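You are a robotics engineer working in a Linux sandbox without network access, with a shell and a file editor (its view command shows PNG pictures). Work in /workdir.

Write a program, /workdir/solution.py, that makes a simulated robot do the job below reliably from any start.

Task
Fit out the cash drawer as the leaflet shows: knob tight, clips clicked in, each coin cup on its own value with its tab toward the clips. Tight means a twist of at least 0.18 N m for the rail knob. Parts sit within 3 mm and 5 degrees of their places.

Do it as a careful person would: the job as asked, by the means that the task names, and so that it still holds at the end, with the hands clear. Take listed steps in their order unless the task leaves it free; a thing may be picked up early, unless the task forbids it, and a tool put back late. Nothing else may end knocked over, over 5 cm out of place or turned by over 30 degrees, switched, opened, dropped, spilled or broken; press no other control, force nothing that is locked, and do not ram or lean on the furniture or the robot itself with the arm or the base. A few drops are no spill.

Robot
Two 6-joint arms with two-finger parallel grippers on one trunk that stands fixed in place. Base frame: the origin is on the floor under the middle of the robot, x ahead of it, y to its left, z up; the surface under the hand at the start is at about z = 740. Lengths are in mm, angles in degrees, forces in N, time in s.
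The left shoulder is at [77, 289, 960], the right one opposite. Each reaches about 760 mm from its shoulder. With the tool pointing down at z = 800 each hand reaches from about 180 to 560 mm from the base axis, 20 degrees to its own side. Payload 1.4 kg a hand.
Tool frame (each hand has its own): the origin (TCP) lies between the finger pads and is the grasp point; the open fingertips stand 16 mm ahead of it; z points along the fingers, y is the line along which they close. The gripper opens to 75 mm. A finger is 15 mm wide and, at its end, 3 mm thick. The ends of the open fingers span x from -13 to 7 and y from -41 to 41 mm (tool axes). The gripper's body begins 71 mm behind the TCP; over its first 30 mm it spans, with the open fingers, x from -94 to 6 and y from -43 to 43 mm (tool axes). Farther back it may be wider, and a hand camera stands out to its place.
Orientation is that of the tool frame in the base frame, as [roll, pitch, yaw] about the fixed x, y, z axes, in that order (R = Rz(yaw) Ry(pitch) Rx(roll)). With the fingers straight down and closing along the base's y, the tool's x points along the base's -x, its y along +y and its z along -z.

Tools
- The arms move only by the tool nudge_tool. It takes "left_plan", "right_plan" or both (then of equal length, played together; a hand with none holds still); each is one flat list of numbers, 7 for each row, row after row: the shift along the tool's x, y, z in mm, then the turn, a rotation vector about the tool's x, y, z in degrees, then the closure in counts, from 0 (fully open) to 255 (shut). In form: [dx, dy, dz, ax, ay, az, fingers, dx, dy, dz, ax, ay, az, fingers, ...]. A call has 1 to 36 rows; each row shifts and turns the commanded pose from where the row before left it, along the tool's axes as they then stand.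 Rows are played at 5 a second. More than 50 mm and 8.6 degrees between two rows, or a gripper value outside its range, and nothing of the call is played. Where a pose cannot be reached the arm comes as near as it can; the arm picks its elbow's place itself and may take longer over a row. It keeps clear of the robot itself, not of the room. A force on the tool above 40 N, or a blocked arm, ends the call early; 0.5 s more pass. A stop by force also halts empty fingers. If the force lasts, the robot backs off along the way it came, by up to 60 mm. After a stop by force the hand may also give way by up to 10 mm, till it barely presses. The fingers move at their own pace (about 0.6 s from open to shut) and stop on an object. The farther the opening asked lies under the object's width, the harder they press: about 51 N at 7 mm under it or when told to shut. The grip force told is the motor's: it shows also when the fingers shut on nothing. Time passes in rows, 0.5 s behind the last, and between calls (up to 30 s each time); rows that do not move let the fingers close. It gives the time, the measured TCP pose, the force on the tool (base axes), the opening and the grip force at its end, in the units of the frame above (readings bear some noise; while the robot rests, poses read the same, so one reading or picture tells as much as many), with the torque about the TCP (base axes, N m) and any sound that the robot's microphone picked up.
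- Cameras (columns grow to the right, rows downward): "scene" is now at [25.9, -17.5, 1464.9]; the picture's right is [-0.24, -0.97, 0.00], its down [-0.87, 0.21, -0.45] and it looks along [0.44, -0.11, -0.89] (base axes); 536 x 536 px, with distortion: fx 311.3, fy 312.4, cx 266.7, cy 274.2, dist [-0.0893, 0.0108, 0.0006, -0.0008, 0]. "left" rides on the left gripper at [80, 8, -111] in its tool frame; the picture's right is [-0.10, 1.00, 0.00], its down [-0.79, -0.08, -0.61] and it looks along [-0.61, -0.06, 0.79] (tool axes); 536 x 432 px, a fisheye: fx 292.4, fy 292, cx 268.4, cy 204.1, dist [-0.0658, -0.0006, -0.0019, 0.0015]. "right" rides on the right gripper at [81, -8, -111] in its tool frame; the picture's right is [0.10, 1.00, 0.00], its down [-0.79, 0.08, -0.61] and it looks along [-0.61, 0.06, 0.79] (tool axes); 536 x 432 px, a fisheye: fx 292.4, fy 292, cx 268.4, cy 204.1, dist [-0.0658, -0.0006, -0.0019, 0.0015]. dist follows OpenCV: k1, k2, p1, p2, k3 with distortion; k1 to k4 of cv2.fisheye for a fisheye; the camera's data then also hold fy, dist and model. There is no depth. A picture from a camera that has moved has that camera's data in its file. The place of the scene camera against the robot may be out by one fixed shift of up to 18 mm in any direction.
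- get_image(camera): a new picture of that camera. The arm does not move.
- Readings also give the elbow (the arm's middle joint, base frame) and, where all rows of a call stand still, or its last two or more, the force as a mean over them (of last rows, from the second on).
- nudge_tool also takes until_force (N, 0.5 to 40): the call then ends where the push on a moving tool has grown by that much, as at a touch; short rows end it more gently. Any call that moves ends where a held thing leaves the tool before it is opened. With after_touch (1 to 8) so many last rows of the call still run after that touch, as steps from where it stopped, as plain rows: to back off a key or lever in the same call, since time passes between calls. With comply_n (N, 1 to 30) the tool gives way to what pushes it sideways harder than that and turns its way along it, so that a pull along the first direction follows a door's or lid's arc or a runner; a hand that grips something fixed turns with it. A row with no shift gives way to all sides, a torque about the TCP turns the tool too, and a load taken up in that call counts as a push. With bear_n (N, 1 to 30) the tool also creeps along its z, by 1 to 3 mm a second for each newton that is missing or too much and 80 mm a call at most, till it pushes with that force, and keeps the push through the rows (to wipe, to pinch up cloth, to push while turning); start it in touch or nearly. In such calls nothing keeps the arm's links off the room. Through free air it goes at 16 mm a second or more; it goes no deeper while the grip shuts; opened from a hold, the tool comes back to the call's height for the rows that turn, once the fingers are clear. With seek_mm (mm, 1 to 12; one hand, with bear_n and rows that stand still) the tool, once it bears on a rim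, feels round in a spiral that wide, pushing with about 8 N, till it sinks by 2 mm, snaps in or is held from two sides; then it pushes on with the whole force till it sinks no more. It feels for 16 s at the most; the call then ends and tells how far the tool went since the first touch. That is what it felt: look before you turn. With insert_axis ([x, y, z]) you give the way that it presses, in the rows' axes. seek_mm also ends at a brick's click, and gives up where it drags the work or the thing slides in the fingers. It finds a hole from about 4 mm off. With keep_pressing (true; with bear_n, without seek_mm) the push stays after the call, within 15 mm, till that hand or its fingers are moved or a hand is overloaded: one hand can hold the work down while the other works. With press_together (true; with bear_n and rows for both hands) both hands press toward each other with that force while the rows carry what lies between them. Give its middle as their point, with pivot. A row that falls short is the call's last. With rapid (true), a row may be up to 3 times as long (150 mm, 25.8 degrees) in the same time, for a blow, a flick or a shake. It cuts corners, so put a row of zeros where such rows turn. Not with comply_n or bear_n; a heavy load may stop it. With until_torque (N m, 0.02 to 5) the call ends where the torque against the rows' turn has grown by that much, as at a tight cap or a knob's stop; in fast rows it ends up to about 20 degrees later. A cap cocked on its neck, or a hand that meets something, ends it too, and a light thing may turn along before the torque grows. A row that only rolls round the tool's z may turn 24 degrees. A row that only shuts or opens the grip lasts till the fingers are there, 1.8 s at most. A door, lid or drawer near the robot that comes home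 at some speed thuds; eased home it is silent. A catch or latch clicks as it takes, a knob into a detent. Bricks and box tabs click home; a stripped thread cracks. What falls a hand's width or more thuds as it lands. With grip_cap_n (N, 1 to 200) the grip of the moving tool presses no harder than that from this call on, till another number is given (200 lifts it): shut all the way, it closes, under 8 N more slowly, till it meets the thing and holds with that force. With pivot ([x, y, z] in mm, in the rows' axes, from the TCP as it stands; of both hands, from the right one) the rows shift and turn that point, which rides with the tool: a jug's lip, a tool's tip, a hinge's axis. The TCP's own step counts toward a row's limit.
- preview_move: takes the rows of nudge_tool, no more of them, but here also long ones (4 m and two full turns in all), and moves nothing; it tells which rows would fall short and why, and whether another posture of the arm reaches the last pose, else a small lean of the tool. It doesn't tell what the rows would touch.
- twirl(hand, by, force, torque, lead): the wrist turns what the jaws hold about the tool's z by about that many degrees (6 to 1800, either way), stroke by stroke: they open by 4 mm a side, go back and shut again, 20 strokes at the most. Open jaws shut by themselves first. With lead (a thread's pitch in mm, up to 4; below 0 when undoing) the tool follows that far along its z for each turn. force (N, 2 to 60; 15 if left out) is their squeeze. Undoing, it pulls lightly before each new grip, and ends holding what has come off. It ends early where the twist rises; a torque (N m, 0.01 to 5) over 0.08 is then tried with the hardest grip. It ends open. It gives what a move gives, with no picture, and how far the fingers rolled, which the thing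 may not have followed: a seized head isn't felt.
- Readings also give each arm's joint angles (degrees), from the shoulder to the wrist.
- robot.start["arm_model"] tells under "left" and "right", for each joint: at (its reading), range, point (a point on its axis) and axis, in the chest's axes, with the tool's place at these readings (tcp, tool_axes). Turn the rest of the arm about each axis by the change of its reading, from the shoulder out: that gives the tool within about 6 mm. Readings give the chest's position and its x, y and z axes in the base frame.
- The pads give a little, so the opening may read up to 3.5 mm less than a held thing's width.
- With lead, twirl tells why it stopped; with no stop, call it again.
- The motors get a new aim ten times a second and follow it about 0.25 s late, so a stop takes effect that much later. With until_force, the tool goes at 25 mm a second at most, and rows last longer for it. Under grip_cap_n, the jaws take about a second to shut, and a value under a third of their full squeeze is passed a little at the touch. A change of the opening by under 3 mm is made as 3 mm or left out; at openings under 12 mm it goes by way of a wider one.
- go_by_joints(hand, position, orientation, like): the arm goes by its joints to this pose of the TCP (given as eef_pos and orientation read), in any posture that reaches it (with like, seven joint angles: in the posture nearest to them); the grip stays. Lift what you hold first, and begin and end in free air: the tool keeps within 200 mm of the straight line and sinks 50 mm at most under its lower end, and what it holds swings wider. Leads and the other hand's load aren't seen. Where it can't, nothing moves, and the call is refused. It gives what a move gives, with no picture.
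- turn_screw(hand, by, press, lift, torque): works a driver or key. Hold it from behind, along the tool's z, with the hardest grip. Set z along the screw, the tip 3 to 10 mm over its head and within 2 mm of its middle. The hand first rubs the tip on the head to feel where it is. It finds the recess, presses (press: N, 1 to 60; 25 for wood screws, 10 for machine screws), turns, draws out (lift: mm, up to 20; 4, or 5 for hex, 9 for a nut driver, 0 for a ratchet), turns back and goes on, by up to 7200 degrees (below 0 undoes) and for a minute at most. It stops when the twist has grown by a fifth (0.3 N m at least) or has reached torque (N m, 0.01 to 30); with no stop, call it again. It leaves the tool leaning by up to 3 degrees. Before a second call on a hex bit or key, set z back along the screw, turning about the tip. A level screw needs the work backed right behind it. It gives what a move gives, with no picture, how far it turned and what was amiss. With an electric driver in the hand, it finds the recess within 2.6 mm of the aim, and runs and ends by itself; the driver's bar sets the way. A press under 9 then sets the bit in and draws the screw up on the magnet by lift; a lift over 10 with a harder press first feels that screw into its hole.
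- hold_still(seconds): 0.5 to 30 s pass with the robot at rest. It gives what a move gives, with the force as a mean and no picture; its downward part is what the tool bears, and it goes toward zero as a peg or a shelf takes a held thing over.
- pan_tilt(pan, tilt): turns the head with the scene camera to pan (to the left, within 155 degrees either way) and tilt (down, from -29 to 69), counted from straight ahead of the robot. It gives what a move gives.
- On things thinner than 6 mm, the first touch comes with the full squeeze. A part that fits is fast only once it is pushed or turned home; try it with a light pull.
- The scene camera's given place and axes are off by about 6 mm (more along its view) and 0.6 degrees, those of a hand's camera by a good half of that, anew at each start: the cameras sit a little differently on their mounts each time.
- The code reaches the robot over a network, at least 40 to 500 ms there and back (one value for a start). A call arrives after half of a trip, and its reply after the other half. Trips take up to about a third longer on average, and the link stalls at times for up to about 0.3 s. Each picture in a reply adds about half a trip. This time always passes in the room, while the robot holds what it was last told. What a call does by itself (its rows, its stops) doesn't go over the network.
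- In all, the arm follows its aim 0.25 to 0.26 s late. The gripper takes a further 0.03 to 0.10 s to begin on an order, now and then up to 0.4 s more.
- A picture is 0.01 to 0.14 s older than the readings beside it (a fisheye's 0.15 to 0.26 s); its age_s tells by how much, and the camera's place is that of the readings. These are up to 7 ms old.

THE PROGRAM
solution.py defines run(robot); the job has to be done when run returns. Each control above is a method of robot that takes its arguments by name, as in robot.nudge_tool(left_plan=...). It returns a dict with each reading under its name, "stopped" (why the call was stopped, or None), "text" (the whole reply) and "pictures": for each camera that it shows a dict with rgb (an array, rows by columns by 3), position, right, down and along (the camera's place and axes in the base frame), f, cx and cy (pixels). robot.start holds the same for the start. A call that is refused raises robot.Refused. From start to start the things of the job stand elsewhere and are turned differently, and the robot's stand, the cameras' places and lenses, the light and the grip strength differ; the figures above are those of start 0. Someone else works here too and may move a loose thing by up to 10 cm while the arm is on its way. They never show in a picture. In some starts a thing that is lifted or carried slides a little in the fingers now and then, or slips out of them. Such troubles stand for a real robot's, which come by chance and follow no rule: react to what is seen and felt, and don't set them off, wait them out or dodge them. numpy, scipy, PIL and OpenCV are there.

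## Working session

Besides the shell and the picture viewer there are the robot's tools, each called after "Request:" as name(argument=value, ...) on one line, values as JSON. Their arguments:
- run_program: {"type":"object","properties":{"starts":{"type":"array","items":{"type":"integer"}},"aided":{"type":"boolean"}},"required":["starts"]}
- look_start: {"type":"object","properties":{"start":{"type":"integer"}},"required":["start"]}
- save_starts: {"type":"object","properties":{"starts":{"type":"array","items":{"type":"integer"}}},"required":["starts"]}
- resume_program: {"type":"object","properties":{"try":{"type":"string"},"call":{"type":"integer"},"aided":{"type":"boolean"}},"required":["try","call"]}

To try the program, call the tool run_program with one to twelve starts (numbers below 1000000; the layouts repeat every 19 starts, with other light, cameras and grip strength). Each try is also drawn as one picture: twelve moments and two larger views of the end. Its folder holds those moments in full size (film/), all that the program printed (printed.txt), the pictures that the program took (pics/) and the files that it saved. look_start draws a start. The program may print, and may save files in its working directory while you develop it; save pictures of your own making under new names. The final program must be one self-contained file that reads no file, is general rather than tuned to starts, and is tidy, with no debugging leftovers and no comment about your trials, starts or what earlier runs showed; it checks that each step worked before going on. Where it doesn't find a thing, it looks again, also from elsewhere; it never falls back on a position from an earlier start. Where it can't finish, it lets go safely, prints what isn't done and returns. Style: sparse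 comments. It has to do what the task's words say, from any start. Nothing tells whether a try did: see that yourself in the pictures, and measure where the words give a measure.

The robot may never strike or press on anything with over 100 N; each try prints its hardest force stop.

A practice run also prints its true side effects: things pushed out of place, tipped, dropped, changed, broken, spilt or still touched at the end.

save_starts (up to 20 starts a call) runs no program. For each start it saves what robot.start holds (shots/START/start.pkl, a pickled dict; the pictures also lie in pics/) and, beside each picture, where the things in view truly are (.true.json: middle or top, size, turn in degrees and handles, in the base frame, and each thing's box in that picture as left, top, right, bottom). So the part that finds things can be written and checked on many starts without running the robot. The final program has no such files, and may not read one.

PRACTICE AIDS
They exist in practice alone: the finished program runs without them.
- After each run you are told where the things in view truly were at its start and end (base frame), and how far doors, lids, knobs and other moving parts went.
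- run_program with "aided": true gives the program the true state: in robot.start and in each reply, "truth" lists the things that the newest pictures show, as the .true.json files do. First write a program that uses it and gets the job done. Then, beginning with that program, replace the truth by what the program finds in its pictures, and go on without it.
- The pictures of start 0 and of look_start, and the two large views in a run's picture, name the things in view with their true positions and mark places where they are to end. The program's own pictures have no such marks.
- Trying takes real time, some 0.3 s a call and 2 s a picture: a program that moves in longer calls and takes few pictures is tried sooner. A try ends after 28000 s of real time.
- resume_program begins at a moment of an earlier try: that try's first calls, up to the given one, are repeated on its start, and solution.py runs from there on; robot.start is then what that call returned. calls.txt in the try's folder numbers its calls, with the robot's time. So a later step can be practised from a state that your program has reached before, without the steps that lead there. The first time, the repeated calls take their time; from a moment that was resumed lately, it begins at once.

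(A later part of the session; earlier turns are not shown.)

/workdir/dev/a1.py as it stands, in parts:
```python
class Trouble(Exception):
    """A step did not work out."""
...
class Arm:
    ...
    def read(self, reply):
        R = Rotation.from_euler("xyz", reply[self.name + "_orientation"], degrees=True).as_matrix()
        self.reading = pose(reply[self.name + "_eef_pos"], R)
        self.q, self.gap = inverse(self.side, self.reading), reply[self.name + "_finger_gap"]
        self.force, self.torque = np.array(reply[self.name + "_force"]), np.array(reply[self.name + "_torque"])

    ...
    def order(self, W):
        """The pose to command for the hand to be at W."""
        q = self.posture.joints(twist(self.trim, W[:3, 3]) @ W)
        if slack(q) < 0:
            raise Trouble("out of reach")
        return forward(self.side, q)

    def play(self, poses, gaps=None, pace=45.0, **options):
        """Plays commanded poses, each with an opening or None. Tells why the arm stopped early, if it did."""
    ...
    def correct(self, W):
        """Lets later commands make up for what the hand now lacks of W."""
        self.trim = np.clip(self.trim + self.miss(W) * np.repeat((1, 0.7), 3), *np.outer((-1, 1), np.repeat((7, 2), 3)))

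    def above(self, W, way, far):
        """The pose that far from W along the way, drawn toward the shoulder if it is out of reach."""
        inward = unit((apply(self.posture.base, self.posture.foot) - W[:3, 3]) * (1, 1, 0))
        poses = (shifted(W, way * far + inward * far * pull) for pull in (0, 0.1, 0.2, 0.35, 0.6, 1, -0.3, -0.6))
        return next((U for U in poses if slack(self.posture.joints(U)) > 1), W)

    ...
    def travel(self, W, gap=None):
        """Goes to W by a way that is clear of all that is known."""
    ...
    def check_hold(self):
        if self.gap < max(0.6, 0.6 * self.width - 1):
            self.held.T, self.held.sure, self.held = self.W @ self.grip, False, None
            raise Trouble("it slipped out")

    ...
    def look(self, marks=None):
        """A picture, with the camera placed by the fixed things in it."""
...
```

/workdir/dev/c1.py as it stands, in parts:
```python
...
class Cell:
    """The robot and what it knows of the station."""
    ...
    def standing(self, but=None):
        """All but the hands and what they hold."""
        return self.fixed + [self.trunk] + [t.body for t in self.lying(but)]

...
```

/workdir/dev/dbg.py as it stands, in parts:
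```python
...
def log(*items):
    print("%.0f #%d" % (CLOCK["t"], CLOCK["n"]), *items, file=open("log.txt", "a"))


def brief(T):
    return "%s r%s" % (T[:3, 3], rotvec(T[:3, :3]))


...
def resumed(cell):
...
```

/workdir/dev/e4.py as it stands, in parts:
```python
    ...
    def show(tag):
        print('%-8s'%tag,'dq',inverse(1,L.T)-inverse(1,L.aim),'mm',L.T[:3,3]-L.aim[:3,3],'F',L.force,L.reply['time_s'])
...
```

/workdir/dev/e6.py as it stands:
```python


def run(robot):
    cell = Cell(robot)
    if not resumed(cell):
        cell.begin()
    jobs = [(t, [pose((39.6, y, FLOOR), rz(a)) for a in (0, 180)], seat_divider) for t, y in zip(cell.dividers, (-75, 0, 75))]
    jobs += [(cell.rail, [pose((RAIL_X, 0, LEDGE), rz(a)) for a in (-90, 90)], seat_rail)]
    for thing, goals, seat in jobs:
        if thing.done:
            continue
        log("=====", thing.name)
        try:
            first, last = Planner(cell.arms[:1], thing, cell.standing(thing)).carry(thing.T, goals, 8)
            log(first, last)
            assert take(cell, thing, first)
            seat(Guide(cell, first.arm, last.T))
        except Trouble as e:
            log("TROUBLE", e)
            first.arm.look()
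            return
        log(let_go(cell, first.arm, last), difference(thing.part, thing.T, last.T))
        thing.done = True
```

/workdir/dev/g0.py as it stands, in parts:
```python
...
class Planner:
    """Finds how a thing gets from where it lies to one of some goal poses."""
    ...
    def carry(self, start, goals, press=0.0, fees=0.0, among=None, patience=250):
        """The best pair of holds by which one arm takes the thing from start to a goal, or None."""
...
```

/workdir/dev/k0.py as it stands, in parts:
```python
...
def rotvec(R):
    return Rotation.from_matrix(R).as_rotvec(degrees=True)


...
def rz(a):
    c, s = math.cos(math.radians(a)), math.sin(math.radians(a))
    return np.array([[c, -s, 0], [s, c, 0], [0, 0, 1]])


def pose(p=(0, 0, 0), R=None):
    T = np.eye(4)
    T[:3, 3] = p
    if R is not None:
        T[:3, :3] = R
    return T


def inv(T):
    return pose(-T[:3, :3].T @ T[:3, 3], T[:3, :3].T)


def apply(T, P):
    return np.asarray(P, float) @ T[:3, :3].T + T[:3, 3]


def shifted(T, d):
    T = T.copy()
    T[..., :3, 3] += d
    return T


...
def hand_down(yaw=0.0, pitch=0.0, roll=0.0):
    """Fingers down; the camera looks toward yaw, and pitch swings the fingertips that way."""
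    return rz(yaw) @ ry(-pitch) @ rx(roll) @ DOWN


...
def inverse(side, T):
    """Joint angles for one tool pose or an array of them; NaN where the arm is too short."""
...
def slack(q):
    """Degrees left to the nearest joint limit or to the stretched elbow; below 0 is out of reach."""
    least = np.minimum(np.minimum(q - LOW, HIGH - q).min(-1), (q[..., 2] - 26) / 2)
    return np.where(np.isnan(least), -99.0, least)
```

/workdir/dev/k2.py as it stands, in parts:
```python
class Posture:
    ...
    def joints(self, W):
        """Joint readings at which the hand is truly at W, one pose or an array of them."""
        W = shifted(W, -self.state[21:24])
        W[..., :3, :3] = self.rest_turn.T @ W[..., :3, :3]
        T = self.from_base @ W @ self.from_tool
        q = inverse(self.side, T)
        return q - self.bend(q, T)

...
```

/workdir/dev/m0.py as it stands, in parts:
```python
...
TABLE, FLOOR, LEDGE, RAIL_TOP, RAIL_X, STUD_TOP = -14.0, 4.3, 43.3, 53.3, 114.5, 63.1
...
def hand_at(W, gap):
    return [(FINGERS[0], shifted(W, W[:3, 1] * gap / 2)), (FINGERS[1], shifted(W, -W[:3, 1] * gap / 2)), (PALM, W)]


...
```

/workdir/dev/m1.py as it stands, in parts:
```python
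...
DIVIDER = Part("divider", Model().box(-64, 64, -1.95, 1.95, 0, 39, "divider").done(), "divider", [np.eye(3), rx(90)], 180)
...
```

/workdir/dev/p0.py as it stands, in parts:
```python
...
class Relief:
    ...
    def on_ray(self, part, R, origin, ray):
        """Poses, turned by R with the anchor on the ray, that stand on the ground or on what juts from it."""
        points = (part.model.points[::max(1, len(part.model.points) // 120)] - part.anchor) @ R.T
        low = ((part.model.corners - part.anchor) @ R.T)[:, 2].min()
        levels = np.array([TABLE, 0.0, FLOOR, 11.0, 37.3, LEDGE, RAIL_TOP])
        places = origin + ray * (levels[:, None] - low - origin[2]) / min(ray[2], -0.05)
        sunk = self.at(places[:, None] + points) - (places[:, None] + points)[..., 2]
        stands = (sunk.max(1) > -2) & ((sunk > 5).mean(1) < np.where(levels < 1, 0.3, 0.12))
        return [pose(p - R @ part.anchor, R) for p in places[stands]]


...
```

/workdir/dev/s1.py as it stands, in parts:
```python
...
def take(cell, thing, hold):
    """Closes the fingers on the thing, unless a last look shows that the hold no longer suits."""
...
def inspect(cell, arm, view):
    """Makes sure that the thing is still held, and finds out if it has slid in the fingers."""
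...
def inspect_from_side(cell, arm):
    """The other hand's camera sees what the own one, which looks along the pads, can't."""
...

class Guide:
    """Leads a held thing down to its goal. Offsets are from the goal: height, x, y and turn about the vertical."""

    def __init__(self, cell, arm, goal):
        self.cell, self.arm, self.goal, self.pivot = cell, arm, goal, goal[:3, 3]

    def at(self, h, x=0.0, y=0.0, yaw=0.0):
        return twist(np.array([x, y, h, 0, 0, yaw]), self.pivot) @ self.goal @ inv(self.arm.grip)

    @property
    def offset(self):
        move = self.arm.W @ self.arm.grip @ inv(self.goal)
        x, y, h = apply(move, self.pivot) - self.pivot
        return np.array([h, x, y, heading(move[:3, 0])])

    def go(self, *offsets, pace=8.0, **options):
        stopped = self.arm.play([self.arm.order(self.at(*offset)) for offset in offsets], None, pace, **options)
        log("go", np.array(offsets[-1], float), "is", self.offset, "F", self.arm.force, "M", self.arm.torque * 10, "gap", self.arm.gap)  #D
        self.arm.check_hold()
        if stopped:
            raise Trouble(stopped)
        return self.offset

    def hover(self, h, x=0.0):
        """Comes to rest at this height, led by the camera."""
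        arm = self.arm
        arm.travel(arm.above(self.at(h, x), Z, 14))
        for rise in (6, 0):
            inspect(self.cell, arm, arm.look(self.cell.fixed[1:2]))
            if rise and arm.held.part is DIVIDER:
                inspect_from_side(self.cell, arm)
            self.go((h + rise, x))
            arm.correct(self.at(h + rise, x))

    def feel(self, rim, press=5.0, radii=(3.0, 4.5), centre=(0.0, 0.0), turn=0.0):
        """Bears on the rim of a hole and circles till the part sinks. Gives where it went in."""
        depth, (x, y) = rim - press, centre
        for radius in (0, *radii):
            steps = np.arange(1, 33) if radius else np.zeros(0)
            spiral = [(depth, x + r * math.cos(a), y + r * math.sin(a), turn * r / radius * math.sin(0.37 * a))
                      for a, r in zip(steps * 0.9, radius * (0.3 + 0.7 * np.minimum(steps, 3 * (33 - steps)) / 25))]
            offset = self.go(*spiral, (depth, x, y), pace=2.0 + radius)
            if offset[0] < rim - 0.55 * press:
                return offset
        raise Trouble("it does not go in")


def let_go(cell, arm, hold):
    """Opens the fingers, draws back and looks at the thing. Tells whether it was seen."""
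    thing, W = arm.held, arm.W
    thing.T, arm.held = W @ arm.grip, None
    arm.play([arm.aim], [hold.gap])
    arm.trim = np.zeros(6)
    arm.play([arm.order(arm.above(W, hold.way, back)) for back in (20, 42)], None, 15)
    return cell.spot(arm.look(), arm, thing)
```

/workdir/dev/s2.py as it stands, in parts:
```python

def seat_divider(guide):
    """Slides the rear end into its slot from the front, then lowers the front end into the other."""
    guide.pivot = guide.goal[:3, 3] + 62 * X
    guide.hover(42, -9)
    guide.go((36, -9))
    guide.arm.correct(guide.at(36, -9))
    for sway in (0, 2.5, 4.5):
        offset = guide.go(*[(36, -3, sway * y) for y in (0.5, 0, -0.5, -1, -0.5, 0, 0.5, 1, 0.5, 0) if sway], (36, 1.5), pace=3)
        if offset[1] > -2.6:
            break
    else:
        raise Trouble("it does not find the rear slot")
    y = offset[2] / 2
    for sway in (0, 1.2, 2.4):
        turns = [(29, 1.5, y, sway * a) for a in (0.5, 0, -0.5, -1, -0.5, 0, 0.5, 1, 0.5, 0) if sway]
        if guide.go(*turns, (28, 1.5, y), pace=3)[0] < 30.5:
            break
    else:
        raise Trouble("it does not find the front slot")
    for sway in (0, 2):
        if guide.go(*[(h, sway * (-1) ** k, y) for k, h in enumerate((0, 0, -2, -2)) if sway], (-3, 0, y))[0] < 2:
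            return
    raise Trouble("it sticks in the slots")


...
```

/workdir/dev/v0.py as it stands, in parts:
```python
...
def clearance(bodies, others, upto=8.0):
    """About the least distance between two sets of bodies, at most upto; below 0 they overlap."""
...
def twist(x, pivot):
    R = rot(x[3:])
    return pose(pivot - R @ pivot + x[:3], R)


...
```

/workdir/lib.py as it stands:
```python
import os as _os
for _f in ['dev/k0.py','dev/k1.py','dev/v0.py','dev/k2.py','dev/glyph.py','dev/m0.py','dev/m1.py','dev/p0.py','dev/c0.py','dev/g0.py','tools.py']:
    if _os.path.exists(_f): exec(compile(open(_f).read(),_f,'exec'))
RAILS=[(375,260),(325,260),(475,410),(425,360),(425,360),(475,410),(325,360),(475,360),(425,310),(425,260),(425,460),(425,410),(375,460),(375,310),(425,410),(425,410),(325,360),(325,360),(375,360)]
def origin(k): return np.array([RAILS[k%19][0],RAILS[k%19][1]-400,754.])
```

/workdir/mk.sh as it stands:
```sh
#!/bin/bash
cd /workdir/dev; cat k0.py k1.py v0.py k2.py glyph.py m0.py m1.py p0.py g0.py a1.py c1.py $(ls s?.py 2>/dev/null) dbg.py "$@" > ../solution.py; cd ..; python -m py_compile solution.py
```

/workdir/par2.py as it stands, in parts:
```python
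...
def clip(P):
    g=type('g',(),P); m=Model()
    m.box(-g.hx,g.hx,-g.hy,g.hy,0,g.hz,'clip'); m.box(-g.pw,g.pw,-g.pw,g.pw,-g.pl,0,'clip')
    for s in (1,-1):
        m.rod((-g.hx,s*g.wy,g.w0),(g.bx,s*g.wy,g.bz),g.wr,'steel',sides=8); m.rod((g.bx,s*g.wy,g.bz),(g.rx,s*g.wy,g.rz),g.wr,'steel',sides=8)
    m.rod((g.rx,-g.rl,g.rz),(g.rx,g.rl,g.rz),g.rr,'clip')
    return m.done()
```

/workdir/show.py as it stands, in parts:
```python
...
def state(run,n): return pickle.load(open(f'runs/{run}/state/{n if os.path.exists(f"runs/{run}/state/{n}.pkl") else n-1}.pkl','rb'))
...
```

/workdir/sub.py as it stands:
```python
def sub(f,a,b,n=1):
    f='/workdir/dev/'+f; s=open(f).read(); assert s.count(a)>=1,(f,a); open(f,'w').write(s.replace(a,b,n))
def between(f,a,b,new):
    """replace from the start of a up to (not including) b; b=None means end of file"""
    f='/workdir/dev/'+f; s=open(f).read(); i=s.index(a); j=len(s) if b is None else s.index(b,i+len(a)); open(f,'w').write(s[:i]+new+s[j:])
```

Request:
resume_program(try="012_start3", call=37, aided=true)

```text
start 3: the program ran to its end; ended at 103 s after 35 calls; force stops 0; side effects: cd divider0 is still touched; picture: runs/014_start3/film.png
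truly, at the start (base frame, mm): note divider middle [340.0, 175.0, 774.0], turned -90.0 degrees; note divider middle [340.0, 215.0, 774.0], turned -90.0 degrees; note divider middle [340.0, 255.0, 774.0], turned -90.0 degrees; clip rail middle [425.0, 360.0, 767.0], turned 0.0 degrees; coin cup middle [471.0, -424.0, 780.0], turned 101.0 degrees; coin cup middle [385.0, -275.0, 780.0], turned -90.0 degrees; coin cup middle [567.0, -385.0, 780.0], turned -11.0 degrees; coin cup middle [305.0, -275.0, 780.0], turned -90.0 degrees; coin cup middle [299.0, -487.0, 775.0], turned -178.0 degrees; coin cup middle [547.0, -303.0, 780.0], turned -27.0 degrees; coin cup middle [305.0, -380.0, 780.0], turned -90.0 degrees; coin cup middle [465.0, -275.0, 780.0], turned -90.0 degrees; rail knob middle [388.0, 316.0, 767.0], turned -5.0 degrees; note clip middle [525.0, 304.0, 787.0], turned -90.0 degrees; note clip middle [524.0, 260.0, 787.0], turned -90.0 degrees; note clip middle [525.0, 216.0, 787.0], turned -90.0 degrees
truly, at the end (base frame, mm): note divider middle [464.0, -115.0, 779.0], turned -90.0 degrees; note divider middle [340.0, 215.0, 774.0], turned -90.0 degrees; note divider middle [340.0, 255.0, 774.0], turned -90.0 degrees; clip rail middle [425.0, 360.0, 767.0], turned 0.0 degrees; coin cup middle [471.0, -424.0, 780.0], turned 101.0 degrees; coin cup middle [385.0, -275.0, 780.0], turned -90.0 degrees; coin cup middle [567.0, -385.0, 780.0], turned -11.0 degrees; coin cup middle [305.0, -275.0, 780.0], turned -90.0 degrees; coin cup middle [299.0, -487.0, 774.0], turned -178.0 degrees; coin cup middle [547.0, -303.0, 780.0], turned -27.0 degrees; coin cup middle [305.0, -380.0, 780.0], turned -90.0 degrees; coin cup middle [465.0, -275.0, 780.0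], turned -90.0 degrees; rail knob middle [388.0, 316.0, 767.0], turned -5.0 degrees; note clip middle [525.0, 304.0, 787.0], turned -90.0 degrees; note clip middle [524.0, 260.0, 787.0], turned -90.0 degrees; note clip middle [525.0, 216.0, 787.0], turned -90.0 degrees
```

```bash
cd /workdir; cut -c1-400 runs/014*/log.txt | grep -v "^right\|^chest\|^head"
```

```text
64 #48 free y 
  [43. -2.  0.]>[42.3 -2.4 -3. ] F[-6.9  7.8  0.2]
  [43. -2.  1.]>[42.  -1.5 -1.5] F[ 1.  -1.6  0.1]
  [43. -2.  2.]>[40.8 -2.4 -0.2] F[ 3.6 -6.  -0.4]
  [43. -2.  3.]>[39.7 -2.6  0.5] F[ 4.5 -6.9 -0.3]
  [43. -2.  2.]>[39.1 -3.2  1.1] F[ 5.1 -7.4 -1.6]
  [43. -2.  1.]>[39.6 -3.2 -0.3] F[-2.   3.2 -0.5]
  [43. -2.  0.]>[42.9 -1.  -3.1] F[-5.   6.9 -0.2]
  [43. -2. -1.]>[43.1 -0.7 -3.9] F[-5.1  7.3 -0.2]
  [43. -2. -2.]>[43.1 -1.9 -5.5] F[-4.8  7.6 -0.1]
  [43. -2. -1.]>[42.2 -1.9 -3.8] F[ 2.  -2.4  0.5]
  [43. -2.  0.]>[40.7 -2.5 -2.2] F[ 6.4 -7.7  0.7]
72 #58 free x 
  [43. -1.  0.]>[43.  -0.8 -3.2] F[-4.4  7.6 -0.5]
  [43.  0.  0.]>[43.2  0.3 -3.1] F[-6.   7.  -0.5]
  [43.  1.  0.]>[43.3  0.4 -3.1] F[-4.8  6.4 -0.2]
  [43.  0.  0.]>[43.6  0.8 -4. ] F[-4.4  6.3 -0.1]
  [43. -1.  0.]>[43.3  0.3 -3.9] F[ 0.  -1.2  1.5]
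  [43. -2.  0.]>[40.3 -1.3 -2.6] F[ 0.8 -1.2 -0.1]
  [43. -3.  0.]>[40.4 -1.8 -2.9] F[ 4.3 -8.1  0.2]
  [43. -4.  0.]>[40.8 -2.7 -3.1] F[  7.6 -10.6  -0.1]
  [43. -3.  0.]>[40.7 -1.8 -2. ] F[-2.4  1.9 -2.4]
  [43. -2.  0.]>[40.8 -1.7 -1.9] F[-1.2  1.4 -1.6]
83 #71 contact 
  [43. -2. 12.]>[40.3 -3.5  9.2] F[ 5.4 -8.2 -1.5]
  [35. -2. 12.]>[37.  -3.6 10.1] F[ 2.2 -5.8  4.6]
  [35. -2. 14.]>[36.7 -3.4 10.4] F[ 0.1 -6.1  5. ]
  [35. -2. 16.]>[36.6 -3.3 10.8] F[ 2.  -8.2  3.2]
  [35. -2. 18.]>[36.3 -3.2 11.2] F[-0.4 -7.1  4.8]
  [35. -2. 20.]>[36.8 -3.  11.5] F[-0.1 -6.9  3.7]
  [35. -2. 16.]>[36.8 -3.8 10.9] F[-7.5  6.4  2.4]
  [35. -2. 14.]>[37.  -3.9 10.5] F[-7.4  6.5  2.3]
  [35. -2. 12.]>[36.7 -3.8 10.4] F[-7.5  7.5  3.4]
  [35. -2. 10.]>[36.7 -3.8 10.2] F[-7.5  7.7  3.9]
  [35. -2.  8.]>[36.7 -4.   9.9] F[-7.1  8.2  3.6]
  [43. -2.  8.]>[41.5 -2.2  7.6] F[-2.8  2.5 -1.5]
  [41.  -2.5  3. ]>[41.1 -1.7  0.1] F[-5.2  8.6 -0.2]
103 #72 time_s: 103.2
left_eef_pos: [450.9, -122.1, 792.0]
left_orientation: [-168.3, 41.3, -167.2]
left_force: [0.3, 0.3, 8.2]
left_mean force: [0.88, -0.17, 6.84]
left_torque: [0.32, 0.08, 0.09]
left_finger_gap: 3.2
left_grasp_force: 59.9
left_joint angles: [52.6, 56.6, 0.0, 70.3, 21.4, 120.2, 52.2]
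left_elbow: [206.2, 108.9, 1105.1]
left joints allow a turn about the tool's z of: [170.0, -60.0]
the left tool went since the first touch: [-0.2, 0.0, -0.3]
```

```bash
cd /workdir; cat > t.py <<'E'
exec(open('show.py').read().split("if __name")[0])
np.set_printoptions(precision=2,suppress=True,linewidth=200,sign=' ',floatmode='fixed')
run='014_start3'; last=None
for n in list(range(37,61)):
    a=state(run,n)['arms'][0][0]; c=inverse(1,a['aim']); q=inverse(1,a['reading'])
    if last is not None: print(n,'dcmd',c-last[0],'dq',q-last[1],'err',c-q)
    last=c,q
E
python t.py
```

```text
38 dcmd [ 0.52  1.24 -2.52  0.88 -0.17 -0.33] dq [ 0.30  1.40 -2.54  0.41 -0.03  0.09] err [ 0.09  0.40 -0.62  0.36  0.04  0.08]
39 dcmd [ 0.07 -0.26  0.49 -0.27 -0.03 -0.07] dq [ 0.15 -0.03  0.11 -0.01  0.04 -0.00] err [ 0.01  0.18 -0.23  0.10 -0.03  0.01]
40 dcmd [ 0.07 -0.25  0.49 -0.27 -0.03 -0.07] dq [ 0.01 -0.09  0.39 -0.06  0.01 -0.04] err [ 0.07  0.01 -0.14 -0.11 -0.06 -0.02]
41 dcmd [ 0.07 -0.25  0.48 -0.26 -0.03 -0.07] dq [ 0.05 -0.03  0.27 -0.15 -0.09 -0.06] err [ 0.09 -0.20  0.07 -0.22 -0.00 -0.03]
42 dcmd [-0.07  0.25 -0.48  0.26  0.03  0.07] dq [ 0.00 -0.02  0.13  0.05 -0.02  0.09] err [ 0.02  0.07 -0.54 -0.01  0.05 -0.04]
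43 dcmd [-0.07  0.25 -0.49  0.27  0.03  0.07] dq [-0.11  0.13 -0.30  0.07  0.07  0.02] err [ 0.06  0.20 -0.73  0.18  0.01  0.01]
44 dcmd [-0.07  0.26 -0.49  0.27  0.03  0.07] dq [-0.01  0.10 -0.76  0.01  0.00 -0.03] err [-0.00  0.35 -0.46  0.44  0.03  0.10]
45 dcmd [-0.07  0.26 -0.50  0.27  0.03  0.07] dq [-0.03  0.25 -0.52  0.28  0.01  0.03] err [-0.04  0.36 -0.44  0.43  0.05  0.14]
46 dcmd [-0.07  0.26 -0.51  0.28  0.03  0.07] dq [-0.17  0.28 -0.62  0.48 -0.03  0.06] err [ 0.06  0.34 -0.32  0.23  0.11  0.15]
47 dcmd [ 0.07 -0.26  0.51 -0.28 -0.03 -0.07] dq [ 0.08 -0.19  0.56 -0.28  0.04 -0.10] err [ 0.05  0.27 -0.38  0.23  0.05  0.18]
48 dcmd [ 0.07 -0.26  0.50 -0.27 -0.03 -0.07] dq [ 0.08 -0.26  0.79 -0.41 -0.05  0.01] err [ 0.04  0.27 -0.67  0.36  0.07  0.10]
49 dcmd [ 0.09  0.18 -0.34  0.12 -0.04 -0.09] dq [ 0.05  0.06 -0.51  0.12  0.04 -0.07] err [ 0.07  0.40 -0.50  0.36 -0.01  0.08]
50 dcmd [ 0.09  0.18 -0.34  0.12 -0.04 -0.09] dq [ 0.10  0.14 -0.30  0.12 -0.01  0.06] err [ 0.06  0.44 -0.54  0.36 -0.03 -0.07]
51 dcmd [ 0.09  0.19 -0.35  0.12 -0.04 -0.09] dq [ 0.01  0.01 -0.05  0.03 -0.00 -0.01] err [ 0.14  0.61 -0.84  0.45 -0.07 -0.14]
52 dcmd [-0.09 -0.19  0.35 -0.12  0.04  0.09] dq [-0.00  0.15 -0.36  0.12 -0.06 -0.04] err [ 0.05  0.27 -0.13  0.21  0.03 -0.02]
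53 dcmd [-0.09 -0.18  0.34 -0.12  0.04  0.09] dq [-0.05 -0.01  0.09 -0.01  0.04 -0.01] err [ 0.02  0.09  0.13  0.10  0.03  0.08]
54 dcmd [-0.09 -0.18  0.34 -0.12  0.04  0.09] dq [-0.08 -0.04  0.66 -0.25  0.10  0.09] err [ 0.01 -0.05 -0.20  0.24 -0.04  0.07]
55 dcmd [-0.09 -0.18  0.34 -0.11  0.04  0.09] dq [-0.10 -0.04  0.09 -0.07  0.12  0.05] err [ 0.02 -0.18  0.05  0.19 -0.13  0.11]
56 dcmd [-0.09 -0.18  0.33 -0.11  0.04  0.09] dq [-0.07 -0.33  0.55 -0.33 -0.08 -0.08] err [ 0.00 -0.04 -0.16  0.41 -0.01  0.28]
57 dcmd [ 0.09  0.18 -0.33  0.11 -0.04 -0.09] dq [ 0.13  0.06 -0.08  0.10  0.04  0.01] err [-0.05  0.08 -0.41  0.42 -0.10  0.18]
58 dcmd [ 0.09  0.18 -0.34  0.11 -0.04 -0.09] dq [-0.00  0.05 -0.13  0.13  0.05  0.10] err [ 0.04  0.21 -0.62  0.41 -0.18 -0.01]
59 dcmd [ 0.83 -2.90  5.58 -3.06 -0.36 -0.85] dq [ 0.68 -2.62  5.01 -2.37 -0.47 -0.56] err [ 0.19 -0.07 -0.05 -0.28 -0.06 -0.29]
60 dcmd [-0.01  0.56  0.82 -1.37  0.00  0.01] dq [-0.10 -0.09  1.08 -1.13  0.42 -0.05] err [ 0.27  0.58 -0.31 -0.53 -0.48 -0.24]
```

```bash
cd /workdir
python - <<'E'
from sub import *
between('s1.py',"class Guide","def let_go",'''class Guide:
    """Leads a held thing down to its goal. place is how far it is to be off: along x, along y and in turn."""

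    def __init__(self, cell, arm, goal):
        self.cell, self.arm, self.goal, self.place = cell, arm, goal, np.zeros(3)

    def at(self, h):
        x, y, yaw = self.place
        return twist(np.array([x, y, h, 0, 0, yaw]), self.goal[:3, 3]) @ self.goal @ inv(self.arm.grip)

    def offset(self, point=(0, 0, 0)):
        point = self.goal[:3, 3] + point
        return apply(self.arm.W @ self.arm.grip @ inv(self.goal), point) - point

    def go(self, *heights, pace=10.0):
        """Gives the height reached."""
        stopped = self.arm.play([self.arm.order(self.at(h)) for h in heights], None, pace)
        log("go", heights[-1], self.place, "is", self.offset(), "F", self.arm.force, "M", self.arm.torque * 10, "gap", self.arm.gap)  #D
        self.arm.check_hold()
        if stopped:
            raise Trouble(stopped)
        return self.offset()[2]

    def hover(self, h):
        """Comes to rest at this height, led by the cameras."""
        arm = self.arm
        arm.travel(arm.above(self.at(h), Z, 14))
        for rise in (7, 0):
            inspect(self.cell, arm, arm.look(self.cell.fixed[1:2]))
            if rise and arm.held.part is DIVIDER:
                inspect_from_side(self.cell, arm)
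            self.go(h + rise)
            arm.correct(self.at(h + rise))

    def peck(self, rim, point=(0, 0, 0), along_x=X, along_y=Y, play=0.6, tries=25, depth=6.0):
        """Lowers a point of the part on the rim of its hole, each time where the hole most likely is, till it sinks.

        along_x and along_y are the changes of place that move the point by a millimetre that way, or None."""
        free = np.array([along_x is not None, along_y is not None])
        moves = np.array([way for way in (along_x, along_y) if way is not None], float)
        spots = np.stack(np.meshgrid(*[np.arange(-4, 4.1, 0.25)] * len(moves)), -1).reshape(-1, len(moves))
        odds, aim = (1 + (spots ** 2).sum(1) / 2) ** -2.5, np.zeros(len(moves))
        for _ in range(tries):
            if self.go(rim + 2.5, rim + 2.5, rim - 1, rim - depth) < rim - 0.55 * depth:
                return
            landed = self.offset(point)[:2][free]
            odds *= 1 - 0.9 * np.exp(-((spots - landed) ** 2).sum(1) / (2 * play ** 2))
            target = spots[odds.argmax()]
            self.go(rim + 2.5)  #X
            self.place = self.place + (target - aim + 0.6 * np.clip(aim - landed, -3, 3)) @ moves
            aim = target
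        raise Trouble("it does not go in")


''')
sub('s1.py',"""            self.go(rim + 2.5)  #X
""","")
between('s2.py',"def seat_divider",None,'''def seat_divider(guide):
    """Lowers the rear end into its slot, which begins higher up, then the front end."""
    guide.place[0] = -2.8
    guide.hover(42)
    guide.peck(39, (62, 0, 0), None, Y, 0.7, 10)
    guide.place[0] -= guide.offset()[0]
    guide.peck(33, (-62, 0, 0), X, (0, 0.5, -math.degrees(1 / 124)), 0.7)
    if guide.go(-3) > 2 and guide.go(8, -6) > 2:
        raise Trouble("it sticks in the slots")


def seat_rail(guide):
    """Threads the rail on the stud, then turns it till it drops on the pegs."""
    guide.hover(23)
    guide.peck(19.8)
    guide.peck(8.5, (0, 141, 0), (0, 0, -math.degrees(1 / 141)), None, 1.0, 12)
    guide.go(-2)
''')
E
./mk.sh e6.py; echo "012_start3 23" > resume.txt
```

```text
(no output)
```

Request:
resume_program(try="012_start3", call=23, aided=true)

```text
start 3: the program ran to its end; ended at 151 s after 78 calls; force stops 0; side effects: none; picture: runs/015_start3/film.png
truly, at the start (base frame, mm): note divider middle [340.0, 175.0, 774.0], turned -90.0 degrees; note divider middle [340.0, 215.0, 774.0], turned -90.0 degrees; note divider middle [340.0, 255.0, 774.0], turned -90.0 degrees; clip rail middle [425.0, 360.0, 767.0], turned 0.0 degrees; coin cup middle [471.0, -424.0, 780.0], turned 101.0 degrees; coin cup middle [385.0, -275.0, 780.0], turned -90.0 degrees; coin cup middle [567.0, -385.0, 780.0], turned -11.0 degrees; coin cup middle [305.0, -275.0, 780.0], turned -90.0 degrees; coin cup middle [299.0, -487.0, 775.0], turned -178.0 degrees; coin cup middle [547.0, -303.0, 780.0], turned -27.0 degrees; coin cup middle [305.0, -380.0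, 780.0], turned -90.0 degrees; coin cup middle [465.0, -275.0, 780.0], turned -90.0 degrees; rail knob middle [388.0, 316.0, 767.0], turned -5.0 degrees; note clip middle [525.0, 304.0, 787.0], turned -90.0 degrees; note clip middle [524.0, 260.0, 787.0], turned -90.0 degrees; note clip middle [525.0, 216.0, 787.0], turned -90.0 degrees
truly, at the end (base frame, mm): note divider middle [465.0, -115.0, 778.0], turned -90.0 degrees; note divider middle [465.0, -40.0, 778.0], turned -90.0 degrees; note divider middle [464.0, 35.0, 778.0], turned -90.0 degrees; clip rail middle [539.0, -40.0, 803.0], turned -90.0 degrees; coin cup middle [471.0, -424.0, 780.0], turned 101.0 degrees; coin cup middle [385.0, -275.0, 780.0], turned -90.0 degrees; coin cup middle [567.0, -385.0, 780.0], turned -11.0 degrees; coin cup middle [305.0, -275.0, 780.0], turned -90.0 degrees; coin cup middle [299.0, -487.0, 774.0], turned -178.0 degrees; coin cup middle [547.0, -303.0, 780.0], turned -27.0 degrees; coin cup middle [305.0, -380.0, 780.0], turned -90.0 degrees; coin cup middle [465.0, -275.0, 780.0], turned -90.0 degrees; note clip middle [599.0, 144.0, 759.0], turned 48.0 degrees; cash drawer insert middle [423.0, -40.0, 786.0], turned -90.0 degrees; drawer kit board middle [425.0, -40.0, 771.0], turned -90.0 degrees; cash drawer leaflet middle [764.0, -151.0, 873.0], turned -83.0 degrees
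```

```bash
cd /workdir; cut -c1-170 runs/015*/log.txt | grep -v " look \| track \| approach \| held "
```

```text
0 #23 ===== divider
0 #23 <left c0.66 tilt37 tip[ 1.8  0.  17.1] y[-0.  1. -0.] gap20> <left c0.72 tilt38 tip[ 1.8  0.  17.1] y[0. 1. 0.] gap20>
43 #30 closed 2.9 3.9
52 #34 side <0.82 sup0.81 n97 col0.81 bl0.22 sh0.84 [ 34.6 -70.3  61.4] r[ 0.7  0.3 -0.2]> change [-1.1  0.4 -0.6] [ 0.2 -0.   0.2]
54 #35 go 49 [-2.8  0.   0. ] is [-3.6  3.9 49.9] F [-1.9  1.7  1.1] M [ 1.5 -0.3  0.1] gap 2.9
55 #37 go 42 [-2.8  0.   0. ] is [-3.9  0.2 42.4] F [-4.8  7.5  0. ] M [0.4 0.7 0. ] gap 2.9
56 #38 go 33.0 [-2.8  0.   0. ] is [-3.7 -2.  31.3] F [ 4.7 -6.7 -0.2] M [ 0.7  1.  -1.1] gap 2.9
58 #39 go 27.0 [0.9 0.  0. ] is [-0.1 -0.4 31.8] F [ 2.1 -3.5 10.5] M [1.7 6.3 0.2] gap 2.9
59 #40 go 27.0 [ 1.   0.4 -0.4] is [-0.1 -0.8 28.2] F [-0.6 -1.2  2.3] M [0.6 0.1 0.6] gap 2.9
61 #41 go -3 [ 1.   0.4 -0.4] is [-0.2 -0.3 -1.6] F [-0.4 -2.3  5.3] M [0.3 3.2 1.1] gap 2.9
63 #44 True (8.186224262532535, 0.33041063420709454)
63 #44 ===== divider
63 #44 <left c0.28 tilt23 tip[ 1.1 -0.  16.7] y[-0.  1.  0.] gap20> <left c0.36 tilt22 tip[ 1.1  0.  16.7] y[0. 1. 0.] gap20>
75 #50 closed 3.2 3.9
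84 #54 side <1.00 sup0.84 n106 col0.94 bl0.10 sh0.86 [34.9  1.  61.9] r[ 0.3 -0.1 -0.1]> change [-0.4  0.5  0.2] [ 0.2 -0.2  0.1]
85 #55 go 49 [-2.8  0.   0. ] is [-4.2  1.5 47.9] F [ 5.1 -5.   0.2] M [1.  0.2 0.3] gap 2.9
87 #57 go 42 [-2.8  0.   0. ] is [-2.  -0.7 44.7] F [ 1.6 -1.5  2.1] M [0.7 0.3 0. ] gap 2.9
88 #58 go 33.0 [-2.8  0.   0. ] is [-3.7 -1.  33.6] F [-0.6 -0.4  1.3] M [0.5 0.3 0.2] gap 2.9
90 #59 go 27.0 [0.9 0.  0. ] is [ 0.  -0.5 31.5] F [ 4.  -3.1  9.7] M [1.9 5.7 0.3] gap 2.9
91 #60 go 27.0 [ 0.9  0.4 -0.4] is [-0.1 -0.7 30.9] F [ 5.5 -4.5  9.1] M [2.  5.8 0.1] gap 2.9
92 #61 go 27.0 [ 1.   0.8 -0.7] is [-0.1 -0.5 28.5] F [0.  0.4 2.4] M [0.9 0.7 0.1] gap 2.9
94 #62 go -3 [ 1.   0.8 -0.7] is [-0.5 -0.2 -0.6] F [-3.1  2.9  5.2] M [ 0.1 -1.   0.3] gap 2.9
96 #65 True (5.286514291903343, 0.5717940974783866)
96 #65 ===== divider
96 #65 <left c0.07 tilt7 tip[ 0.4 -0.  16.5] y[-0.  1.  0.] gap20> <left c0.15 tilt8 tip[ 0.4  0.  16.5] y[0. 1. 0.] gap20>
108 #71 closed 3.2 3.9
115 #75 side <0.97 sup0.88 n111 col0.86 bl0.13 sh0.85 [34.8 75.9 59.2] r[ 0.3  0.1 -0.5]> change [-0.2  0.4 -0.4] [0.3 0.1 0.1]
117 #76 go 49 [-2.8  0.   0. ] is [-3.2  0.8 51.1] F [-0.1 -0.1  1. ] M [0.4 0.5 0.1] gap 3.2
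118 #78 go 42 [-2.8  0.   0. ] is [-3.2  1.6 41.3] F [ 4.7 -4.1  0.6] M [0.6 0.3 0. ] gap 3.2
120 #79 go 33.0 [-2.8  0.   0. ] is [-1.9 -0.2 34. ] F [-0.2 -0.6  1.5] M [0.5 0.3 0. ] gap 3.2
121 #80 go 27.0 [-0.9  0.   0. ] is [-0.8 -1.4 28.2] F [-0.2  1.   1.9] M [ 0.6  0.4 -0.7] gap 3.2
122 #81 go -3 [-0.9  0.   0. ] is [-0.6 -0.1 -1.5] F [ 3.3 -3.4  4.8] M [ 1.3  2.8 -0.4] gap 3.2
125 #84 True (4.462634574607245, 0.053079788380322804)
125 #84 ===== rail
125 #84 <left c1.16 tilt38 tip[-0.  0.  5.] y[ 0.  1. -0.] gap44> <left c1.76 tilt38 tip[ 0. -0.  5.] y[0. 1. 0.] gap44>
136 #90 closed 27.2 27.8
142 #93 go 30 [0. 0. 0.] is [-3.9  3.4 31. ] F [-9.7  3.9 -3.6] M [0.9 0.1 0.6] gap 27.2
144 #95 go 23 [0. 0. 0.] is [ 1.1 -0.9 20.7] F [12.3 -6.  -0.5] M [0.2 0.9 0.5] gap 27.5
145 #96 go 13.8 [0. 0. 0.] is [-0.9 -0.4 11.8] F [10.2 -5.3 -2.3] M [0.7 0.8 0.5] gap 27.5
147 #97 go 2.5 [0. 0. 0.] is [-0.4  0.2  3.9] F [ 1.8 -0.7 -1.1] M [ 0.9 -0.4  0.4] gap 27.5
148 #98 go -2 [0. 0. 0.] is [-0.2  0.1 -0.3] F [11.6 -4.9  2.2] M [2.7 1.2 0.6] gap 27.5
150 #101 True (1.040408762690123, 0.3299709948933259)
```

```bash
cd /workdir; grep -E "#(44|65|84|101|92|94) " runs/015*/log.txt | cut -c1-200; python show.py 015 44 101 m=1 s=1.2
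```

```text
63 #44 look left [ 31.7 -75.   71.1] fix [ 0.4  0.2 -0.2 -0.1 -0.4  0. ] sup 0.57 601 True
63 #44 track divider <0.99 sup0.86 n78 col0.92 bl0.11 sh0.74 [ 46.1 -77.6  -0. ] r[-0.  -0.1 -0.3]>
63 #44 True (8.186224262532535, 0.33041063420709454)
63 #44 ===== divider
63 #44 <left c0.28 tilt23 tip[ 1.1 -0.  16.7] y[-0.  1.  0.] gap20> <left c0.36 tilt22 tip[ 1.1  0.  16.7] y[0. 1. 0.] gap20>
96 #65 look left [32.7  1.  72.8] fix [-0.9 -1.   0.9 -0.1 -0.  -0.1] sup 0.68 767 True
96 #65 track divider <1.07 sup0.91 n104 col0.97 bl0.10 sh0.84 [42.5 -1.1 -0. ] r[-0.  -0.1 -0.6]>
96 #65 True (5.286514291903343, 0.5717940974783866)
96 #65 ===== divider
96 #65 <left c0.07 tilt7 tip[ 0.4 -0.  16.5] y[-0.  1.  0.] gap20> <left c0.15 tilt8 tip[ 0.4  0.  16.5] y[0. 1. 0.] gap20>
125 #84 look left [36.7 76.7 73. ] fix [ 0.2  0.1  0.7 -0.1  0.   0.1] sup 0.73 818 True
125 #84 track divider <1.03 sup0.89 n126 col0.96 bl0.12 sh0.94 [40.8 74.8  0. ] r[ 0. -0. -0.]>
125 #84 True (4.462634574607245, 0.053079788380322804)
125 #84 ===== rail
125 #84 <left c1.16 tilt38 tip[-0.  0.  5.] y[ 0.  1. -0.] gap44> <left c1.76 tilt38 tip[ 0. -0.  5.] y[0. 1. 0.] gap44>
141 #92 look left [109.8  15.5  96.3] fix [ 1.6  0.2  0.9 -0.2  0.  -0.1] sup 0.65 393 True
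141 #92 held <0.68 sup0.73 n238 col0.97 bl0.44 sh0.47 [108.3   5.3  77.8] r[  0.4   1.7 -89.6]> change [-0.1  0.   0.4] [-0.1  0.3 -0.1]
142 #94 look left [110.5  14.4  92.4] fix [ 0.1 -0.3 -0.8 -0.   0.1 -0.1] sup 0.64 369 True
142 #94 held <0.68 sup0.74 n238 col0.98 bl0.45 sh0.47 [110.3   4.2  75.1] r[ -0.    1.4 -89.6]> change [-0.1 -0.   0.1] [-0.  0. -0.]
150 #101 look left [113.5  12.4 103.6] fix [ 0.   0.1 -0.2 -0.   0.1 -0. ] sup 0.62 445 True
150 #101 track rail <0.95 sup0.91 n200 col0.95 bl0.19 sh0.41 [114.2   1.   43.3] r[ -0.3  -0.3 -90.1]>
150 #101 True (1.040408762690123, 0.3299709948933259)
```

View /workdir/v/a.png

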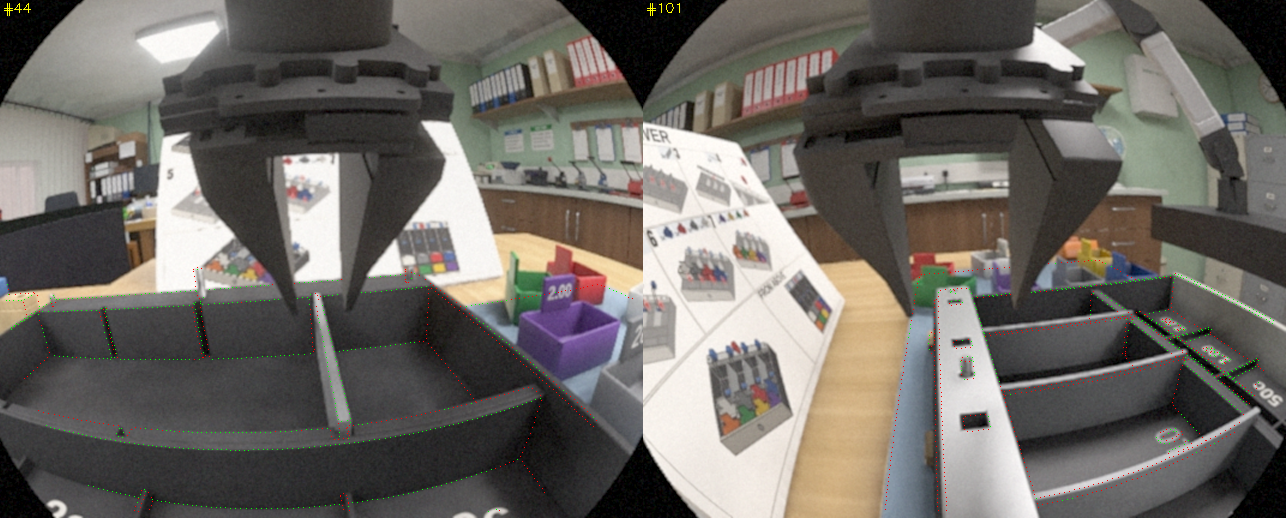

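```bash
cd /workdir; python - <<'E'
from sub import *
sub('p0.py',"((sunk > 5).mean(1)","((sunk > 3).mean(1)")
E
cat >> dev/s2.py <<'E'


def best_stroke(cell, arms):
    """The arm, and the hand's poses along the longest clockwise stroke that it can give the knob on its stud."""
    found, others = [], cell.standing(cell.knob)
    turns = np.array([pose((RAIL_X, 0, RAIL_TOP), rz(-a)) for a in np.arange(0, 560, 8)])
    for arm in arms:
        for tilt in np.arange(-30, 53, 7.5):
            R = hand_down(0, tilt)
            W = turns @ pose((0, 0, 19.5) - 10 * R[:, 2], R)
            q = np.array([arm.posture.joints(shifted(W, Z * up)) for up in (-8, 14)])
            fine = (slack(q).min(0) > 3) & (np.abs(np.diff(q[0], axis=0, prepend=q[0, :1])).max(1) < 25)
            run = 0
            for k, good in enumerate(fine):
                run = min(run + 1, 20) if good else 0
                if run > 3:
                    span = slice(k + 1 - run, k + 1)
                    found.append((tilt ** 2 / 400 - run - 0.05 * slack(q[:, span]).min(), arm, W[span]))
    for _, arm, W in sorted(found, key=lambda f: f[0])[:150]:
        if all(clearance(hand_at(U, 38), others, 3) >= 3 for U in W[::-2]):
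            return arm, W
    raise Trouble("no hand can turn it")
E
cat > dev/e7.py <<'E'


def run(robot):
    cell = Cell(robot)
    resumed(cell)
    for t, y in zip(cell.dividers, (-75, 0, 75)):
        t.T, t.done = pose((39.6, y, FLOOR)), True
    cell.rail.T, cell.rail.done = pose((RAIL_X, 0, LEDGE), rz(90)), True
    thing = cell.knob
    arm, stroke = best_stroke(cell, cell.arms[:1])
    log(len(stroke), brief(stroke[0]), brief(stroke[-1]), stroke[0][:3, 2])
    first, last = Planner(cell.arms[:1], thing, cell.standing(thing)).carry(thing.T, [pose((RAIL_X, 0, RAIL_TOP), rz(a)) for a in range(0, 360, 15)], 8)
    log(first, last)
    assert take(cell, thing, first)
    g = Guide(cell, arm, last.T)
    g.hover(13)
    for h in (9, 6, 3, 0):
        g.go(h)
    g.go(5)
    log(let_go(cell, arm, last), thing.T[:3, 3], rotvec(thing.T[:3, :3]))
E
./mk.sh e7.py; echo "015_start3 101" > resume.txt; cp runs/015_start3/state/100.pkl runs/015_start3/state/101.pkl; tail -2 runs/015_start3/calls.txt
```

```text
100 150.1 s nudge_tool
101 150.5 s get_image
```

Request:
resume_program(try="015_start3", call=101, aided=true)

```text
start 3: the program ran to its end; ended at 172 s after 18 calls; force stops 0; side effects: none; picture: runs/016_start3/film.png
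truly, at the start (base frame, mm): note divider middle [340.0, 175.0, 774.0], turned -90.0 degrees; note divider middle [340.0, 215.0, 774.0], turned -90.0 degrees; note divider middle [340.0, 255.0, 774.0], turned -90.0 degrees; clip rail middle [425.0, 360.0, 767.0], turned 0.0 degrees; coin cup middle [471.0, -424.0, 780.0], turned 101.0 degrees; coin cup middle [385.0, -275.0, 780.0], turned -90.0 degrees; coin cup middle [567.0, -385.0, 780.0], turned -11.0 degrees; coin cup middle [305.0, -275.0, 780.0], turned -90.0 degrees; coin cup middle [299.0, -487.0, 775.0], turned -178.0 degrees; coin cup middle [547.0, -303.0, 780.0], turned -27.0 degrees; coin cup middle [305.0, -380.0, 780.0], turned -90.0 degrees; coin cup middle [465.0, -275.0, 780.0], turned -90.0 degrees; rail knob middle [388.0, 316.0, 767.0], turned -5.0 degrees; note clip middle [525.0, 304.0, 787.0], turned -90.0 degrees; note clip middle [524.0, 260.0, 787.0], turned -90.0 degrees; note clip middle [525.0, 216.0, 787.0], turned -90.0 degrees
truly, at the end (base frame, mm): note divider middle [465.0, -115.0, 778.0], turned -90.0 degrees; note divider middle [465.0, -40.0, 778.0], turned -90.0 degrees; note divider middle [464.0, 35.0, 778.0], turned -90.0 degrees; clip rail middle [539.0, -40.0, 803.0], turned -90.0 degrees; coin cup middle [471.0, -424.0, 780.0], turned 101.0 degrees; coin cup middle [385.0, -275.0, 780.0], turned -90.0 degrees; coin cup middle [567.0, -385.0, 780.0], turned -11.0 degrees; coin cup middle [305.0, -275.0, 780.0], turned -90.0 degrees; coin cup middle [299.0, -487.0, 774.0], turned -178.0 degrees; coin cup middle [547.0, -303.0, 780.0], turned -27.0 degrees; coin cup middle [305.0, -380.0, 780.0], turned -90.0 degrees; coin cup middle [465.0, -275.0, 780.0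], turned -90.0 degrees; rail knob middle [645.0, -110.0, 753.0], turned -117.0 degrees; note clip middle [599.0, 144.0, 759.0], turned 48.0 degrees; cash drawer insert middle [423.0, -40.0, 786.0], turned -90.0 degrees; drawer kit board middle [425.0, -40.0, 771.0], turned -90.0 degrees
```

```bash
cd /workdir; cut -c1-190 runs/016*/log.txt
```

```text
0 #101 13 [108.5  -0.8  80.7] r[ -9.9 142.2   3.4] [114.3   6.1  80.7] r[103.6 107.3 -35.2] [ 0.6  0.1 -0.8]
0 #101 <left c0.37 tilt30 tip[ 3.  -0.  14.3] y[0. 1. 0.] gap42> <left c0.45 tilt30 tip[ 3.  -0.  14.3] y[0. 1. 0.] gap42>
155 #103 look left [-43.9 356.9  72.2] fix [-0.1  0.7 -0.2  0.1  0.1  0.2] sup 0.55 387 True
155 #103 track knob <1.08 sup0.92 n86 col1.00 bl0.10 sh1.00 [-37.1 356.9   0.1] r[ 0.  -0.   2.6]>
156 #104 approach 13 [ 0.8 -1.2 -1.5 -0.1 -0.1  0.3]
157 #105 approach 0 [ 1.1  0.5  0.2  0.  -0.2  0.3]
159 #106 closed 24.6 26.0
163 #108 look left [110.3   5.2 109.1] fix [-0.3 -0.5 -0.3  0.1  0.1  0.1] sup 0.62 259 True
163 #108 held <0.90 sup0.73 n77 col0.95 bl0.14 sh1.00 [114.7   1.2  82.4] r[  0.    0.3 -44.7]> change [ 0.4 -0.1  0.7] [-0.  -0.1 -0. ]
164 #109 go 20 [0. 0. 0.] is [-1.1  0.6 20.3] F [ 1.1 -0.2  0.8] M [0.4 0.5 0. ] gap 24.6
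164 #110 look left [109.4   5.  100.3] fix [-0.4 -0.6 -0.2  0.1  0.1  0. ] sup 0.62 266 True
164 #110 held <0.91 sup0.74 n77 col0.95 bl0.14 sh1.00 [113.9   1.1  73.6] r[  0.2   0.5 -44.7]> change [0.  0.  0.1] [-0.  0. -0.]
165 #111 go 13 [0. 0. 0.] is [-1.4  0.6 11.3] F [ 5.6 -3.8  0.8] M [ 0.8  0.6 -0.1] gap 24.6
166 #112 go 9 [0. 0. 0.] is [ 1.3 -0.8 11.5] F [ 6.2 -4.7  0.2] M [1.  0.9 1. ] gap 24.6
167 #113 go 6 [0. 0. 0.] is [ 1.4 -1.1 10.2] F [ 7.1 -4.5  4.5] M [0.9 0.5 0.1] gap 24.6
168 #114 go 3 [0. 0. 0.] is [ 1.8 -0.9  9.5] F [ 6.2 -5.1  7.1] M [1.1 1.  0.8] gap 24.6
169 #115 go 0 [0. 0. 0.] is [ 2.1 -1.1  9. ] F [ 4.6 -2.8  9.1] M [1.5 1.1 0.8] gap 24.6
169 #116 go 5 [0. 0. 0.] is [ 2.1 -1.7 10.5] F [ 8.5 -5.3  4.1] M [ 0.9  0.9 -0.4] gap 24.6
170 #117 SOUND heard: thud
172 #119 look left [111.9   4.2 134.2] fix [ 0.5 -0.1  0.3 -0.1 -0.   0. ] sup 0.58 262 True
172 #119 track knob <-0.00 sup0.14 n81 col-0.08 bl0.09 sh1.00 [118.6  -1.6  66.6] r[  0.1  -0.8 -45.4]>
172 #119 detect knob <-0.00 sup0.14 n81 col-0.08 bl0.09 sh1.00 [118.6  -1.6  66.6] r[  0.1  -0.8 -45.4]> <0.71 sup0.61 n36 col0.71 bl0.11 sh0.89 [217.4 -67.3 -22.9] r[ 0.4  0.6 -0. ]>
172 #119 True [217.4 -67.3 -22.9] [ 0.4  0.6 -0. ]
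```

```bash
cd /workdir; cat > dev/e7.py <<'E'


def run(robot):
    cell = Cell(robot)
    resumed(cell)
    arm = cell.arms[0]
    g = Guide(cell, arm, pose((RAIL_X, 0, RAIL_TOP), rz(-45)))
    for x, y in ((0, 0), (0, 0), (0, 0), (0.8, 0), (0, 0.8), (-0.8, 0), (0, -0.8), (1.5, 0), (0, 1.5), (-1.5, 0), (0, -1.5), (0, 0)):
        g.place[:2] += (x, y)
        g.go(14, 14, 10, 4)
        g.place[:2] -= 0.6 * (g.offset()[:2] - (x, y)) + (x, y)
E
./mk.sh e7.py; echo "016_start3 111" > resume.txt
```

```text
(no output)
```

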